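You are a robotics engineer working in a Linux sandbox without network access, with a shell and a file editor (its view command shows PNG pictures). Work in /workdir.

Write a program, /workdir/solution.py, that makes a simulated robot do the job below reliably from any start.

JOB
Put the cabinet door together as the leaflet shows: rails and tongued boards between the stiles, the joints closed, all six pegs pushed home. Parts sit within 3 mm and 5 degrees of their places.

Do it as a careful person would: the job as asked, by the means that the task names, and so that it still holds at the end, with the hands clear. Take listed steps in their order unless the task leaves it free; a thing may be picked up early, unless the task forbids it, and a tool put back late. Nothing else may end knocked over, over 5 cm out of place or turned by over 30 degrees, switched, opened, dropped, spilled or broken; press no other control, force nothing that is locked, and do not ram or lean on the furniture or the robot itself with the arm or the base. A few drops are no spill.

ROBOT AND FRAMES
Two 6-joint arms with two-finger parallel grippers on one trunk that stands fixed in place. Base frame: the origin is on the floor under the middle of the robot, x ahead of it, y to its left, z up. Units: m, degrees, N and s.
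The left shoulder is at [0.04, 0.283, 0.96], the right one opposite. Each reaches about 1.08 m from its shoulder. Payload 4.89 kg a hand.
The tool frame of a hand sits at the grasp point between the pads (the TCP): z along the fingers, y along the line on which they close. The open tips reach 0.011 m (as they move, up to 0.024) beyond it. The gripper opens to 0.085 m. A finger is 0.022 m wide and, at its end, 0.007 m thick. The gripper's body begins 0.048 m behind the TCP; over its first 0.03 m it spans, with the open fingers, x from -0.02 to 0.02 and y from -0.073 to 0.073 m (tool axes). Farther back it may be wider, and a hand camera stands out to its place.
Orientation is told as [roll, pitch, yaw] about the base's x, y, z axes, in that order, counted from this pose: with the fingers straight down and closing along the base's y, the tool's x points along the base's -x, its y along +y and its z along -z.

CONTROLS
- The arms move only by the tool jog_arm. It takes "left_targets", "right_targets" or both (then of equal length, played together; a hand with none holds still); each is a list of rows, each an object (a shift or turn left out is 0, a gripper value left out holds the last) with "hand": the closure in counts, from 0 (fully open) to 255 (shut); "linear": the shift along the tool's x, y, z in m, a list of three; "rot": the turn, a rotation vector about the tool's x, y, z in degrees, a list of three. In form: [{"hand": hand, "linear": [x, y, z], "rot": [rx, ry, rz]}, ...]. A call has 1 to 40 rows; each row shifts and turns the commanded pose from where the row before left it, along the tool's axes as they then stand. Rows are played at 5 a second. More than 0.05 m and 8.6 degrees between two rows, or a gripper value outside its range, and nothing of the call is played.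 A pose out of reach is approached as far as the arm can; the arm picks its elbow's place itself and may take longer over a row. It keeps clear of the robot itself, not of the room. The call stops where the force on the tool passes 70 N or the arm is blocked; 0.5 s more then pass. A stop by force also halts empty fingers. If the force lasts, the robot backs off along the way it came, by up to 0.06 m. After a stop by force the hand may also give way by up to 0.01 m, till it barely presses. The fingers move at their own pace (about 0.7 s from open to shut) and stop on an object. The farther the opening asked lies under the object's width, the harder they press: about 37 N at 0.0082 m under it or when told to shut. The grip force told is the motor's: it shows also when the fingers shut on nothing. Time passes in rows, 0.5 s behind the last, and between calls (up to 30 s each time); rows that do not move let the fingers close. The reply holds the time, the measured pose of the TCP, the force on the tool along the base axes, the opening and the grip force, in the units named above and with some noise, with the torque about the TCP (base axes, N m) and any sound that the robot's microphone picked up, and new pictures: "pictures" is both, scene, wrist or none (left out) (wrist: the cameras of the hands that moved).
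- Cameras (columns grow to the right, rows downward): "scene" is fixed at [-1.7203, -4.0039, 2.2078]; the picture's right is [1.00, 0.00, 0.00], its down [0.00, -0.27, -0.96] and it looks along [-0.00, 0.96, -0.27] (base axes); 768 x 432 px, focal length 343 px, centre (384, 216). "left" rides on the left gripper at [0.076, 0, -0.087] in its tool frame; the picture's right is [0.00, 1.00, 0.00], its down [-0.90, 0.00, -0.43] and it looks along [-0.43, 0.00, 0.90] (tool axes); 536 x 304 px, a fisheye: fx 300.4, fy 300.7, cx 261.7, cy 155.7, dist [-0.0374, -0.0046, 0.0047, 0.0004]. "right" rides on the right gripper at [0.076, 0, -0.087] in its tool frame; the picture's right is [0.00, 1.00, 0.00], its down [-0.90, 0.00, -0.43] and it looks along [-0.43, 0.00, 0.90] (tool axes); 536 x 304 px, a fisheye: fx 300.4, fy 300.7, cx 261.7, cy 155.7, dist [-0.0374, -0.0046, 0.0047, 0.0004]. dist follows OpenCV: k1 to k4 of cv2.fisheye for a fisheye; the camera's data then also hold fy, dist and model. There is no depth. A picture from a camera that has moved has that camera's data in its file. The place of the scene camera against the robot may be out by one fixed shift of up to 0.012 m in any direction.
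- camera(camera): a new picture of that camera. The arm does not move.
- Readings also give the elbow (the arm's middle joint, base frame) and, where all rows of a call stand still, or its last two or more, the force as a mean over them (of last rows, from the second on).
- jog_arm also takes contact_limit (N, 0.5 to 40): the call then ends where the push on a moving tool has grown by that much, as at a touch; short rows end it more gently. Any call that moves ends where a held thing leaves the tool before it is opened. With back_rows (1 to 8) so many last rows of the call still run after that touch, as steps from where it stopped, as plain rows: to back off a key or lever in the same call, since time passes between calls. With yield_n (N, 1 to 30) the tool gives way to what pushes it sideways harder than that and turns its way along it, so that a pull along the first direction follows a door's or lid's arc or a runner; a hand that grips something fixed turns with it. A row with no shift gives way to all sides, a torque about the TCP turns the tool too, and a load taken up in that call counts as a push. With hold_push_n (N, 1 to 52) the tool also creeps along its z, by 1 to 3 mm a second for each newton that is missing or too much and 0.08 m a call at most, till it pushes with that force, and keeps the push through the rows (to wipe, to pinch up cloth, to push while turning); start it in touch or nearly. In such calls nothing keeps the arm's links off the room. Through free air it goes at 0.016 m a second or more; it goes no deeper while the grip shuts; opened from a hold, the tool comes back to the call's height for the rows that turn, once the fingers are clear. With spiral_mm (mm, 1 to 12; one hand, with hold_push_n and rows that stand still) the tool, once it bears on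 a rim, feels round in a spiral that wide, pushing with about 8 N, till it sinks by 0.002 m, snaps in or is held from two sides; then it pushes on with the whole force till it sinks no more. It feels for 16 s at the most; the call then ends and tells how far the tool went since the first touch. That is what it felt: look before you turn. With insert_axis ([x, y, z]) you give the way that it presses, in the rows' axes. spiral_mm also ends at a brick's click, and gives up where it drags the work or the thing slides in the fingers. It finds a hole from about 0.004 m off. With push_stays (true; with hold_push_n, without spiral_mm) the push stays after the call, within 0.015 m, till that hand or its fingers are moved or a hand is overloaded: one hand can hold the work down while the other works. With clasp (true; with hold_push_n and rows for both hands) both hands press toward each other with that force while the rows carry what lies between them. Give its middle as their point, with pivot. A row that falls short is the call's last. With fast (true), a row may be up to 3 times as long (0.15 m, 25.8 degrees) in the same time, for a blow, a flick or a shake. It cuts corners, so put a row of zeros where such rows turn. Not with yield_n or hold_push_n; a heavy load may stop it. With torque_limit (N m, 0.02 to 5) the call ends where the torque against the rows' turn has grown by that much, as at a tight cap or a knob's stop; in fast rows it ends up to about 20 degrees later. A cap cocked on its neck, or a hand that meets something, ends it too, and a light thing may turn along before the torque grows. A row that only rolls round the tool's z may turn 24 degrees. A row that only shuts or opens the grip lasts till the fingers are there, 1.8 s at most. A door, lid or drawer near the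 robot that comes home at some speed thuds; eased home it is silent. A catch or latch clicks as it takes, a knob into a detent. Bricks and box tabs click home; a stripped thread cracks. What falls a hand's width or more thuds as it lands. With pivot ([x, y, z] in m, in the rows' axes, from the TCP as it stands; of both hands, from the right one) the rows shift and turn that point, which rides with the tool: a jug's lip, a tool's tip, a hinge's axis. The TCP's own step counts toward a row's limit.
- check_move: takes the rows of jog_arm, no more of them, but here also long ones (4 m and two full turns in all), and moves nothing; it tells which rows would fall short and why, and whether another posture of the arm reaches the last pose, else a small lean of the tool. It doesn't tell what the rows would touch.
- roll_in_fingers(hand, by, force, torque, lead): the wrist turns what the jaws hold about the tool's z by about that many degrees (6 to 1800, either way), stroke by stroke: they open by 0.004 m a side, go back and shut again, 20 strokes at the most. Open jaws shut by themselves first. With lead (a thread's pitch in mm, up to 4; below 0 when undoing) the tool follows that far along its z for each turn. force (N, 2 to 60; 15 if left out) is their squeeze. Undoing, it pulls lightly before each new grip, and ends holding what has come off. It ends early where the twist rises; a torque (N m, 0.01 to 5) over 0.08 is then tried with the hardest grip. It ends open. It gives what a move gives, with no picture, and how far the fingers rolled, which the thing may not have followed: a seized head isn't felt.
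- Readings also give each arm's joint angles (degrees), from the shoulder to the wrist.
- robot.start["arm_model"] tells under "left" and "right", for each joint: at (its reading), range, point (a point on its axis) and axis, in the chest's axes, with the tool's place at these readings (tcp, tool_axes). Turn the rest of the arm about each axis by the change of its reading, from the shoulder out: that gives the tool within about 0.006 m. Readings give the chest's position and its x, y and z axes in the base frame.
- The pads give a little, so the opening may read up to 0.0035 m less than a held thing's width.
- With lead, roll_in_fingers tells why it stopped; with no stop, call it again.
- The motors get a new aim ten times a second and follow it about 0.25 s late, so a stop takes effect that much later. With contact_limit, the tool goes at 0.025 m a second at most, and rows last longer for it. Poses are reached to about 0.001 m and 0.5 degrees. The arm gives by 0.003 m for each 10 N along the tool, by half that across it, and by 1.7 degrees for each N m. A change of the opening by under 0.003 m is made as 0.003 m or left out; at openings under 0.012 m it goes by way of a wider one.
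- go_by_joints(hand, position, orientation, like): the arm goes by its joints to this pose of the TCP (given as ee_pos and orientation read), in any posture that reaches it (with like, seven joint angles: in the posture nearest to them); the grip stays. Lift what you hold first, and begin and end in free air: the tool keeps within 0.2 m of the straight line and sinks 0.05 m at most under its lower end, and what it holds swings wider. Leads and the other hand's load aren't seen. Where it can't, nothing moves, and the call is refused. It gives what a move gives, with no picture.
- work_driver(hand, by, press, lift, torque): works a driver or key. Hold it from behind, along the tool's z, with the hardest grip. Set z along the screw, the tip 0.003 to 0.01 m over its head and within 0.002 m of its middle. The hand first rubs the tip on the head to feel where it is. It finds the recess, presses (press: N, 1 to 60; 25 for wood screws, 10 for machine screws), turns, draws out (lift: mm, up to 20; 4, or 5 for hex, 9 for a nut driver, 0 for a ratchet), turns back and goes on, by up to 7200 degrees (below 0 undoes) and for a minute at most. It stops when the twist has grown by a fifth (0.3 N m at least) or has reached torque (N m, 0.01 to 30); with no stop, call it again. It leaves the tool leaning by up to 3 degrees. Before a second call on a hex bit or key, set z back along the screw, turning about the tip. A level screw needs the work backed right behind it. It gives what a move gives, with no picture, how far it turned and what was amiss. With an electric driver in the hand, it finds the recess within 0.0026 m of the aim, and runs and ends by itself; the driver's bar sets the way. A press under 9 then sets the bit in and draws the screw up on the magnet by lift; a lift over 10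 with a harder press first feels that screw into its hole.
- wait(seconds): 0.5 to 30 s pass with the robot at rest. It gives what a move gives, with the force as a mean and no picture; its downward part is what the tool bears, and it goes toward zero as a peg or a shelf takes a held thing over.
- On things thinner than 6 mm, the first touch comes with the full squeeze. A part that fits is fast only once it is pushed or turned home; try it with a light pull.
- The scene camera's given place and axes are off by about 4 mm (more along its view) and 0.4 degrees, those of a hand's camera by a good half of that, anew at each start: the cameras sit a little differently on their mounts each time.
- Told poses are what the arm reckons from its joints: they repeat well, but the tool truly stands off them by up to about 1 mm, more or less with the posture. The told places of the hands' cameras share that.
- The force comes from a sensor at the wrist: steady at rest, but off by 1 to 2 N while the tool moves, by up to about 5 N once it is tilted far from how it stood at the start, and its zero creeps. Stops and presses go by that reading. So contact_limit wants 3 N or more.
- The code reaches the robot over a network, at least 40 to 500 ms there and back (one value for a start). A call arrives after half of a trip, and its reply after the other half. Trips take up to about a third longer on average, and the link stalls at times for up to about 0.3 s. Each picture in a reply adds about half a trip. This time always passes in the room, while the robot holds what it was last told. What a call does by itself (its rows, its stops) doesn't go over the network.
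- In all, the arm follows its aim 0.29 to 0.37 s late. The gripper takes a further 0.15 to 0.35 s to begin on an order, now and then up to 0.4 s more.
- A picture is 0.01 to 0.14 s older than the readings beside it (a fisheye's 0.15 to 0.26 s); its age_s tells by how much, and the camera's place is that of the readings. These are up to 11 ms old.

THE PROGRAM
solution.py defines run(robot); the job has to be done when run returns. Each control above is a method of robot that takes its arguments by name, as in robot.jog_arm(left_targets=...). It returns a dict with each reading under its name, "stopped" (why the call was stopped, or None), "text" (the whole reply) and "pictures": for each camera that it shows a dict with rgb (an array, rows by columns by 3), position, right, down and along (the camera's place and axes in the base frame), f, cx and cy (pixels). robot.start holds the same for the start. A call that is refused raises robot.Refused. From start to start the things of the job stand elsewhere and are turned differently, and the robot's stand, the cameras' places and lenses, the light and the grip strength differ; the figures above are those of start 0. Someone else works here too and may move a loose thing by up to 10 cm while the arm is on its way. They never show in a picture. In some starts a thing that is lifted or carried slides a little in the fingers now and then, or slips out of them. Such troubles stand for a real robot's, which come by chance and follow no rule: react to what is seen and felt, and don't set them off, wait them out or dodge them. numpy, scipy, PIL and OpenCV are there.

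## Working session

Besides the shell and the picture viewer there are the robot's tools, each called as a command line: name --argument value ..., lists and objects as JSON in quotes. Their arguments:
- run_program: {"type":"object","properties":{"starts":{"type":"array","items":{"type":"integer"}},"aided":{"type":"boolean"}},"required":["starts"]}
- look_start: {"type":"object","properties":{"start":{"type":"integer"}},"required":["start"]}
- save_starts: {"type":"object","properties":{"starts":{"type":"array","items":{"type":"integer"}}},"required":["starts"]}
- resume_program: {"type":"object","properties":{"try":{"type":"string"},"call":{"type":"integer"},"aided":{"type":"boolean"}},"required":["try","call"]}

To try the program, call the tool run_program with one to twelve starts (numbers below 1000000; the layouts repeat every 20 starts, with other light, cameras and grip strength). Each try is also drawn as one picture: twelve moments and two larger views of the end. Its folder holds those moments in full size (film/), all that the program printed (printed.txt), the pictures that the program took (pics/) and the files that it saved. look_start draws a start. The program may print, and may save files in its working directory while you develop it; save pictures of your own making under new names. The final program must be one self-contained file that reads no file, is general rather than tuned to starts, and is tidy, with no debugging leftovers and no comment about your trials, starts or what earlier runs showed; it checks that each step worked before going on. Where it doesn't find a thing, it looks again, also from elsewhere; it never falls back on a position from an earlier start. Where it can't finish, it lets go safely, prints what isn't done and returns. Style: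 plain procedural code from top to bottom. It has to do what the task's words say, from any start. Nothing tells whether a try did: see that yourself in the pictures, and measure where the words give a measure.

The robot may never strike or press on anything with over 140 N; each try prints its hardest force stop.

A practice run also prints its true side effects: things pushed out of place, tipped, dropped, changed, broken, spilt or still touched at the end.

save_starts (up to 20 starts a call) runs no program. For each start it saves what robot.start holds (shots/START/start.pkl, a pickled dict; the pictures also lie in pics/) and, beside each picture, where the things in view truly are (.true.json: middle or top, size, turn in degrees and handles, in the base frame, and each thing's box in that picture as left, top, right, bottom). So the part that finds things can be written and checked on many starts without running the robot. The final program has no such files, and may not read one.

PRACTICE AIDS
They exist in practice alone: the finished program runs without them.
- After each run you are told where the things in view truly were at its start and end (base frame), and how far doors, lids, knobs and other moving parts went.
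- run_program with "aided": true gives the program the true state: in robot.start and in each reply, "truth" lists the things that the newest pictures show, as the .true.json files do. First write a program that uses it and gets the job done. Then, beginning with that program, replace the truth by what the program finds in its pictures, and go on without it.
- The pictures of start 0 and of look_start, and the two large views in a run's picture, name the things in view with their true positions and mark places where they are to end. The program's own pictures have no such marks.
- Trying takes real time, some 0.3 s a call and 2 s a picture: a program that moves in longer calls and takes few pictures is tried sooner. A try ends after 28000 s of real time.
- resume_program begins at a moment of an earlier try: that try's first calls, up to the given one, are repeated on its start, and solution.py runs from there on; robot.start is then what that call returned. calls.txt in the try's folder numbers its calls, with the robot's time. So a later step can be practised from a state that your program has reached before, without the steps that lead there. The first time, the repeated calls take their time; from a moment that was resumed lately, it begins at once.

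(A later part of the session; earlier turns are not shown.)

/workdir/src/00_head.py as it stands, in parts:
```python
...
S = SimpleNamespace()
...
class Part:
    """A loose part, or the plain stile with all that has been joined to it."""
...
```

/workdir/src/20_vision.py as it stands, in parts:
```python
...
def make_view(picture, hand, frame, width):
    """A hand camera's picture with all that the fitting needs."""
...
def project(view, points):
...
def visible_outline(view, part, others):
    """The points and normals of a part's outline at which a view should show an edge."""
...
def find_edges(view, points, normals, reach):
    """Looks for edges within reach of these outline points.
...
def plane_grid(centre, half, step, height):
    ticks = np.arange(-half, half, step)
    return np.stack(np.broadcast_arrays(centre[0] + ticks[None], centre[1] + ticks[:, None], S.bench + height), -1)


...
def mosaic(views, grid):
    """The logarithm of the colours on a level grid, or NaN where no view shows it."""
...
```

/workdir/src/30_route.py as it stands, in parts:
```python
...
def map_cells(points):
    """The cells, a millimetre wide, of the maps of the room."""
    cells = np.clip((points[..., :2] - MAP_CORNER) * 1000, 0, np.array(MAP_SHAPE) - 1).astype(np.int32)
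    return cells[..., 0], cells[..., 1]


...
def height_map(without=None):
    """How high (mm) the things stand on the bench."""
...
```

run_program --starts '[1,5,7,8,18]' --aided true

```text
start 1: the program ran to its end; ended at 106 s after 36 calls; force stops 0; side effects: none; picture: runs/011_start1/film.png
truly, at the start (base frame, m): plain door stile middle [0.877, -0.043, 0.751], turned 119.0 degrees; knobbed door stile middle [0.685, -0.029, 0.764], turned -83.0 degrees; door rail middle [0.878, 0.207, 0.751], turned -103.0 degrees; door rail middle [0.929, 0.312, 0.751], turned -91.0 degrees; door rail middle [0.93, 0.392, 0.751], turned -83.0 degrees; tongued board middle [0.709, -0.27, 0.749], turned -91.0 degrees; tongued board middle [0.747, -0.396, 0.749], turned -69.0 degrees; tongued board middle [0.895, -0.263, 0.749], turned -96.0 degrees; tongued board middle [0.957, -0.389, 0.749], turned -61.0 degrees; door peg middle [0.701, 0.434, 0.768], turned -93.0 degrees; door peg middle [0.699, 0.396, 0.768], turned -93.0 degrees; door peg middle [0.697, 0.358, 0.768], turned -93.0 degrees; door peg middle [0.695, 0.32, 0.768], turned -93.0 degrees; door peg middle [0.693, 0.282, 0.768], turned -93.0 degrees; door peg middle [0.691, 0.244, 0.768], turned -93.0 degrees; peg block middle [0.696, 0.339, 0.75], turned -93.0 degrees
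truly, at the end (base frame, m): plain door stile middle [0.877, -0.043, 0.751], turned 119.0 degrees; knobbed door stile middle [0.685, -0.029, 0.764], turned -83.0 degrees; door rail middle [0.878, 0.207, 0.751], turned -103.0 degrees; door rail middle [0.929, 0.312, 0.751], turned -91.0 degrees; door rail middle [0.93, 0.392, 0.751], turned -83.0 degrees; tongued board middle [0.709, -0.27, 0.749], turned -91.0 degrees; tongued board middle [0.747, -0.396, 0.749], turned -69.0 degrees; tongued board middle [0.895, -0.263, 0.749], turned -96.0 degrees; tongued board middle [0.957, -0.389, 0.749], turned -61.0 degrees; door peg middle [0.691, 0.244, 0.768], turned -93.0 degrees; peg block middle [0.696, 0.339, 0.75], turned -93.0 degrees; leaflet middle [1.182, 0.021, 0.873], turned -83.0 degrees
[7.2286 0.2286 0.6162 0.7397]
calls 36 real 86

start 5: the program ran to its end; ended at 96 s after 36 calls; force stops 0; side effects: none; picture: runs/011_start5/film.png
truly, at the start (base frame, m): plain door stile middle [0.919, -0.062, 0.751], turned -94.0 degrees; knobbed door stile middle [0.782, -0.102, 0.764], turned 99.0 degrees; door rail middle [0.848, 0.163, 0.751], turned -94.0 degrees; door rail middle [0.829, 0.243, 0.751], turned -93.0 degrees; door rail middle [0.975, 0.38, 0.751], turned -83.0 degrees; tongued board middle [0.724, -0.332, 0.749], turned -81.0 degrees; tongued board middle [0.735, -0.457, 0.749], turned -77.0 degrees; tongued board middle [1.018, -0.308, 0.749], turned -107.0 degrees; tongued board middle [0.971, -0.446, 0.749], turned -91.0 degrees; door peg middle [0.666, 0.364, 0.768], turned -85.0 degrees; door peg middle [0.669, 0.326, 0.768], turned -85.0 degrees; door peg middle [0.673, 0.288, 0.768], turned -85.0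 degrees; door peg middle [0.676, 0.251, 0.768], turned -85.0 degrees; door peg middle [0.68, 0.213, 0.768], turned -85.0 degrees; door peg middle [0.683, 0.175, 0.768], turned -85.0 degrees; peg block middle [0.674, 0.27, 0.75], turned -85.0 degrees
truly, at the end (base frame, m): plain door stile middle [0.919, -0.062, 0.751], turned -94.0 degrees; knobbed door stile middle [0.782, -0.102, 0.764], turned 99.0 degrees; door rail middle [0.848, 0.163, 0.751], turned -94.0 degrees; door rail middle [0.829, 0.243, 0.751], turned -93.0 degrees; door rail middle [0.975, 0.38, 0.751], turned -83.0 degrees; tongued board middle [0.724, -0.332, 0.749], turned -81.0 degrees; tongued board middle [0.735, -0.457, 0.749], turned -77.0 degrees; tongued board middle [1.018, -0.308, 0.749], turned -107.0 degrees; tongued board middle [0.971, -0.446, 0.749], turned -91.0 degrees; door peg middle [0.68, 0.213, 0.768], turned -85.0 degrees; door peg middle [0.683, 0.175, 0.768], turned -85.0 degrees; peg block middle [0.674, 0.27, 0.75], turned -85.0 degrees; leaflet middle [1.092, -0.018, 0.873], turned -83.0 degrees
[-0.2815  0.2185  0.6152  0.7402]
calls 36 real 81

start 7: the program ran to its end; ended at 86 s after 35 calls; force stops 0; side effects: none; picture: runs/011_start7/film.png
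truly, at the start (base frame, m): plain door stile middle [0.893, -0.072, 0.751], turned -38.0 degrees; knobbed door stile middle [0.67, -0.103, 0.764], turned -93.0 degrees; door rail middle [0.955, 0.123, 0.751], turned -86.0 degrees; door rail middle [0.881, 0.211, 0.751], turned -91.0 degrees; door rail middle [0.895, 0.312, 0.751], turned -87.0 degrees; tongued board middle [0.707, -0.353, 0.749], turned -79.0 degrees; tongued board middle [0.738, -0.482, 0.749], turned -72.0 degrees; tongued board middle [1.011, -0.251, 0.749], turned -101.0 degrees; tongued board middle [0.948, -0.501, 0.749], turned -66.0 degrees; door peg middle [0.69, 0.301, 0.768], turned -86.0 degrees; door peg middle [0.692, 0.263, 0.768], turned -86.0 degrees; door peg middle [0.695, 0.225, 0.768], turned -86.0 degrees; door peg middle [0.697, 0.187, 0.768], turned -86.0 degrees; door peg middle [0.7, 0.149, 0.768], turned -86.0 degrees; door peg middle [0.702, 0.111, 0.768], turned -86.0 degrees; peg block middle [0.696, 0.206, 0.75], turned -86.0 degrees
truly, at the end (base frame, m): plain door stile middle [0.893, -0.072, 0.751], turned -38.0 degrees; knobbed door stile middle [0.67, -0.103, 0.764], turned -93.0 degrees; door rail middle [0.955, 0.123, 0.751], turned -86.0 degrees; door rail middle [0.881, 0.211, 0.751], turned -91.0 degrees; door rail middle [0.895, 0.312, 0.751], turned -87.0 degrees; tongued board middle [0.707, -0.353, 0.749], turned -79.0 degrees; tongued board middle [0.738, -0.482, 0.749], turned -72.0 degrees; tongued board middle [1.011, -0.251, 0.749], turned -101.0 degrees; tongued board middle [0.948, -0.501, 0.749], turned -66.0 degrees; door peg middle [0.69, 0.301, 0.768], turned -86.0 degrees; door peg middle [0.695, 0.225, 0.768], turned -86.0 degrees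; door peg middle [0.697, 0.187, 0.768], turned -86.0 degrees; door peg middle [0.7, 0.149, 0.768], turned -86.0 degrees; door peg middle [0.702, 0.111, 0.768], turned -86.0 degrees; peg block middle [0.696, 0.206, 0.75], turned -86.0 degrees
[4.1504 0.1504 0.6146 0.7404]
calls 35 real 65

start 8: the program ran to its end; ended at 104 s after 36 calls; force stops 0; side effects: none; picture: runs/011_start8/film.png
truly, at the start (base frame, m): plain door stile middle [1.014, -0.024, 0.751], turned -78.0 degrees; knobbed door stile middle [0.811, -0.003, 0.764], turned -95.0 degrees; door rail middle [0.924, 0.215, 0.751], turned -91.0 degrees; door rail middle [0.916, 0.285, 0.751], turned -96.0 degrees; door rail middle [0.93, 0.391, 0.751], turned -72.0 degrees; tongued board middle [0.763, -0.246, 0.749], turned -92.0 degrees; tongued board middle [0.856, -0.441, 0.749], turned -96.0 degrees; tongued board middle [0.982, -0.273, 0.749], turned -80.0 degrees; tongued board middle [0.944, -0.356, 0.749], turned -87.0 degrees; door peg middle [0.73, 0.398, 0.768], turned -76.0 degrees; door peg middle [0.739, 0.361, 0.768], turned -76.0 degrees; door peg middle [0.748, 0.324, 0.768], turned -76.0 degrees; door peg middle [0.757, 0.287, 0.768], turned -76.0 degrees; door peg middle [0.767, 0.25, 0.768], turned -76.0 degrees; door peg middle [0.776, 0.213, 0.768], turned -76.0 degrees; peg block middle [0.753, 0.306, 0.75], turned -76.0 degrees
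truly, at the end (base frame, m): plain door stile middle [1.014, -0.024, 0.751], turned -78.0 degrees; knobbed door stile middle [0.811, -0.003, 0.764], turned -95.0 degrees; door rail middle [0.924, 0.215, 0.751], turned -91.0 degrees; door rail middle [0.916, 0.285, 0.751], turned -96.0 degrees; door rail middle [0.93, 0.391, 0.751], turned -72.0 degrees; tongued board middle [0.763, -0.246, 0.749], turned -92.0 degrees; tongued board middle [0.856, -0.441, 0.749], turned -96.0 degrees; tongued board middle [0.982, -0.273, 0.749], turned -80.0 degrees; tongued board middle [0.944, -0.356, 0.749], turned -87.0 degrees; door peg middle [0.739, 0.361, 0.768], turned -76.0 degrees; door peg middle [0.748, 0.324, 0.768], turned -76.0 degrees; door peg middle [0.757, 0.287, 0.768], turned -76.0 degrees; door peg middle [0.767, 0.25, 0.768], turned -76.0 degrees; door peg middle [0.776, 0.213, 0.768], turned -76.0 degrees; peg block middle [0.753, 0.306, 0.75], turned -76.0 degrees
[ 7.9879 -0.0121  0.6624  0.7402]
calls 36 real 92

start 18: the program ran to its end; ended at 89 s after 34 calls; force stops 0; side effects: none; picture: runs/011_start18/film.png
truly, at the start (base frame, m): plain door stile middle [0.729, 0.521, 0.751], turned -32.0 degrees; knobbed door stile middle [0.648, 0.359, 0.764], turned 114.0 degrees; door rail middle [0.559, 0.658, 0.751], turned -44.0 degrees; door rail middle [0.501, 0.711, 0.751], turned -52.0 degrees; door rail middle [0.478, 0.829, 0.751], turned -47.0 degrees; tongued board middle [0.839, 0.215, 0.749], turned -43.0 degrees; tongued board middle [0.884, 0.142, 0.749], turned -34.0 degrees; tongued board middle [1.086, 0.35, 0.749], turned -23.0 degrees; door peg middle [0.337, 0.675, 0.768], turned -60.0 degrees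; door peg middle [0.356, 0.642, 0.768], turned -60.0 degrees; door peg middle [0.375, 0.609, 0.768], turned -60.0 degrees; door peg middle [0.394, 0.576, 0.768], turned -60.0 degrees; door peg middle [0.414, 0.543, 0.768], turned -60.0 degrees; door peg middle [0.433, 0.511, 0.768], turned -60.0 degrees; peg block middle [0.385, 0.593, 0.75], turned -60.0 degrees
truly, at the end (base frame, m): plain door stile middle [0.729, 0.521, 0.751], turned -32.0 degrees; knobbed door stile middle [0.648, 0.359, 0.764], turned 114.0 degrees; door rail middle [0.501, 0.711, 0.751], turned -52.0 degrees; door rail middle [0.478, 0.829, 0.751], turned -47.0 degrees; tongued board middle [0.839, 0.215, 0.749], turned -43.0 degrees; tongued board middle [0.884, 0.142, 0.749], turned -34.0 degrees; tongued board middle [1.086, 0.35, 0.749], turned -23.0 degrees; door peg middle [0.394, 0.576, 0.768], turned -60.0 degrees; leaflet middle [0.89, 0.706, 0.873], turned -37.0 degrees; peg block middle [0.385, 0.593, 0.75], turned -60.0 degrees
[48.0714 45.0714  0.6153  0.7397]
calls 34 real 80
```

```bash
cd /workdir && for s in 1 5 7 8 18; do tail -1 runs/011_start$s/log.txt; grep -h "leant\|TROUBLE\|REFUSED" runs/011_start$s/log.txt | cut -c1-200; grep touch_down runs/011_start$s/log.txt | cut -c1-330; done
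cat > dev/lib.py <<'E'
import glob,sys,pickle,time,zlib
import numpy as np
src=''.join(open(f).read() for f in sorted(glob.glob('/workdir/src/*.py')))
exec(compile(src,'all','exec'),globals())
np.set_printoptions(precision=4,suppress=True,linewidth=200)
def load(path):
    made={}
    def dec(v):
        if type(v) is tuple and len(v)==3 and type(v[0]) is str and v[0]=="__part__": return made.setdefault(v[1],Part(**v[2]))
        if type(v) is list: return [dec(x) for x in v]
        return v
    for k,v in pickle.loads(zlib.decompress(open(path,'rb').read())).items(): setattr(S,k,dec(v))
def draw(view,parts,sc=2,reach=0.002):
    im=cv2.resize(view.rgb.astype(np.uint8)[...,::-1].copy(),None,fx=sc,fy=sc,interpolation=cv2.INTER_CUBIC)
    cs,_=cv2.findContours(cv2.resize(1-view.clear,None,fx=sc,fy=sc),cv2.RETR_LIST,cv2.CHAIN_APPROX_NONE); cv2.drawContours(im,cs,-1,(255,128,0),1)
    for p in parts:
        pts,nr=visible_outline(view,p,parts)
        off,sl,f=find_edges(view,pts,nr,reach)
        for q,o,ff in zip(project(view,pts),off,f):
            cv2.circle(im,tuple(np.round((q+0.5)*sc-0.5).astype(int).tolist()),1,(0,255,0) if ff and abs(o)<1 else (0,0,255),-1)
    return im[::-1,::-1].copy()
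def topview(views=None,half=0.65,step=0.0025):
    grid=plane_grid(S.middle,half,step,0)
    im=np.full(grid.shape,90,np.uint8) if views is None else np.clip(np.exp(np.nan_to_num(mosaic(views,grid)))-10,0,255).astype(np.uint8)[...,::-1].copy()
    h=height_map()[map_cells(grid)]
    for m,c in ((h==255,(0,0,255)),((h>0)&(h<255),(0,255,0)),(S.off_bench[map_cells(grid)]==0,(255,255,0))):
        cs,_=cv2.findContours(m.astype(np.uint8),cv2.RETR_LIST,cv2.CHAIN_APPROX_NONE); cv2.drawContours(im,cs,-1,c,1)
    return im.transpose(1,0,2)[::-1,::-1].copy()
E
python3 - <<'E'
import sys; sys.path.insert(0,'dev')
from lib import *
ims=[]
for s in (1,5,7,8,18):
    load(glob.glob(f'runs/011_start{s}/state*')[0])
    views=[make_view(*v[:4]) for v in pickle.load(open(f'runs/011_start{s}/views.pkl','rb'))]
    ims.append(topview(views[:8]))
    print({h:(np.round(m[:3]*1000,1),np.round(np.degrees(m[3:]),2)) for h,m in S.mount.items()})
ims.append(ims[0]*0)
cv2.imwrite('dev/m.png',np.vstack([np.hstack(ims[:3]),np.hstack(ims[3:])]))
E
```

```text
['(-0.2 0.8 -0.4)', '(-0.3 0.5 -0.0)', '(0.1 0.9 -0.1)', '(0.8 -0.6 -0.1)', '(0.9 -0.2 0.3)', '(0.8 -0.3 -0.2)', '(-0.9 -0.3 -0.2)', '(-0.2 -0.2 -0.4)', '(0.2 0.5 0.5)', '(-0.8 -0.0 -0.1)']
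35 t=104 survey>feel_bench>touch_down R 28 {'contact_limit': 4} [0.7606, -0.0385, 0.7637] [0.1, 0.0, 0.0] F [-0.6, 0.0, 1.2] w 0.0  ["stopped in row 24 (right hand): the force on the tool changed by as much as was asked; the commanded pose now lies on the row's line, as far along as the tool got"]
['(-0.8 -0.0 -0.1)', '(0.1 0.4 -0.1)', '(0.9 0.2 0.4)', '(-1.6 -0.4 0.2)', '(-0.5 -0.9 -0.1)', '(-0.7 -1.0 -0.4)', '(-0.5 -0.6 0.5)', '(-1.4 -0.6 0.4)', '(-1.7 -0.9 0.4)', '(0.3 -0.3 0.2)']
35 t=95 survey>feel_bench>touch_down R 28 {'contact_limit': 4} [0.7199, -0.1045, 0.7642] [0.2, -0.1, 0.3] F [-0.1, -0.1, 0.7] w 0.0  ["stopped in row 23 (right hand): the force on the tool changed by as much as was asked; the commanded pose now lies on the row's line, as far along as the tool got"]
['(-0.2 -0.5 0.3)', '(-0.2 -0.0 -0.5)', '(-0.3 0.5 -0.2)', '(0.7 -0.2 -0.2)', '(0.3 0.3 0.1)', '(0.3 0.3 0.4)', '(-0.7 0.1 -0.0)', '(-0.8 0.2 0.1)', '(0.9 0.1 -0.1)', '(-0.2 0.5 0.1)']
34 t=85 survey>feel_bench>touch_down R 28 {'contact_limit': 4} [0.7397, -0.0913, 0.7644] [0.0, -0.1, 0.0] F [0.8, 0.0, 0.9] w 0.0  ["stopped in row 23 (right hand): the force on the tool changed by as much as was asked; the commanded pose now lies on the row's line, as far along as the tool got"]
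['(0.2 1.1 -0.0)', '(0.3 -1.3 -0.0)', '(-0.1 -1.0 -0.1)', '(-0.6 -0.7 0.2)', '(-1.4 -0.5 -0.5)', '(-1.1 -0.6 -0.4)', '(-1.5 -0.7 0.3)', '(-2.5 -0.3 0.3)', '(-2.2 -0.2 -0.4)', '(-2.5 0.2 0.2)']
35 t=102 survey>feel_bench>touch_down R 28 {'contact_limit': 4} [0.7407, -0.016, 0.7642] [0.1, 0.3, -0.1] F [-0.8, -0.5, 1.3] w 0.0  ["stopped in row 23 (right hand): the force on the tool changed by as much as was asked; the commanded pose now lies on the row's line, as far along as the tool got"]
['(0.7 -1.8 0.1)', '(1.3 -0.5 -0.0)', '(-1.1 -0.0 0.5)', '(0.2 1.7 0.3)', '(0.3 1.2 0.0)', '(1.0 1.3 0.4)', '(0.5 0.9 0.1)', '(1.2 -0.2 0.0)', '(1.4 0.4 0.0)', '(0.7 0.3 -0.1)']
33 t=88 survey>feel_bench>touch_down L 28 {'contact_limit': 4} [0.6922, 0.446, 0.7637] [-0.1, 0.2, 45.1] F [0.9, -0.4, 0.7] w 0.0  ["stopped in row 22 (left hand): the force on the tool changed by as much as was asked; the commanded pose now lies on the row's line, as far along as the tool got"]
{'left': (array([ 2.2, -0.7,  0.2]), array([-0.01,  0.1 , -0.12])), 'right': (array([ 3.5,  2. , -3.2]), array([-0.07, -0.13, -0.09]))}
{'left': (array([ 0.3, -0.7, -3.4]), array([-0.15, -0.07, -0.03])), 'right': (array([1.9, 2.4, 0.8]), array([-0.1 , -0.05,  0.  ]))}
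{'left': (array([1.7, 1.4, 4.7]), array([-0.04,  0.12, -0.08])), 'right': (array([-0.3,  1.9, -0.4]), array([-0.37, -0.13,  0.26]))}
{'left': (array([ 2.1, -0. ,  2.4]), array([ 0.02, -0.02, -0.1 ])), 'right': (array([ 1.1, -0.3, -2.7]), array([-0.21,  0.07, -0.01]))}
{'left': (array([0.4, 0.5, 2.8]), array([-0.36,  0.07,  0.01])), 'right': (array([1. , 4.4, 0.2]), array([ 0.11,  0.03, -0.22]))}
```

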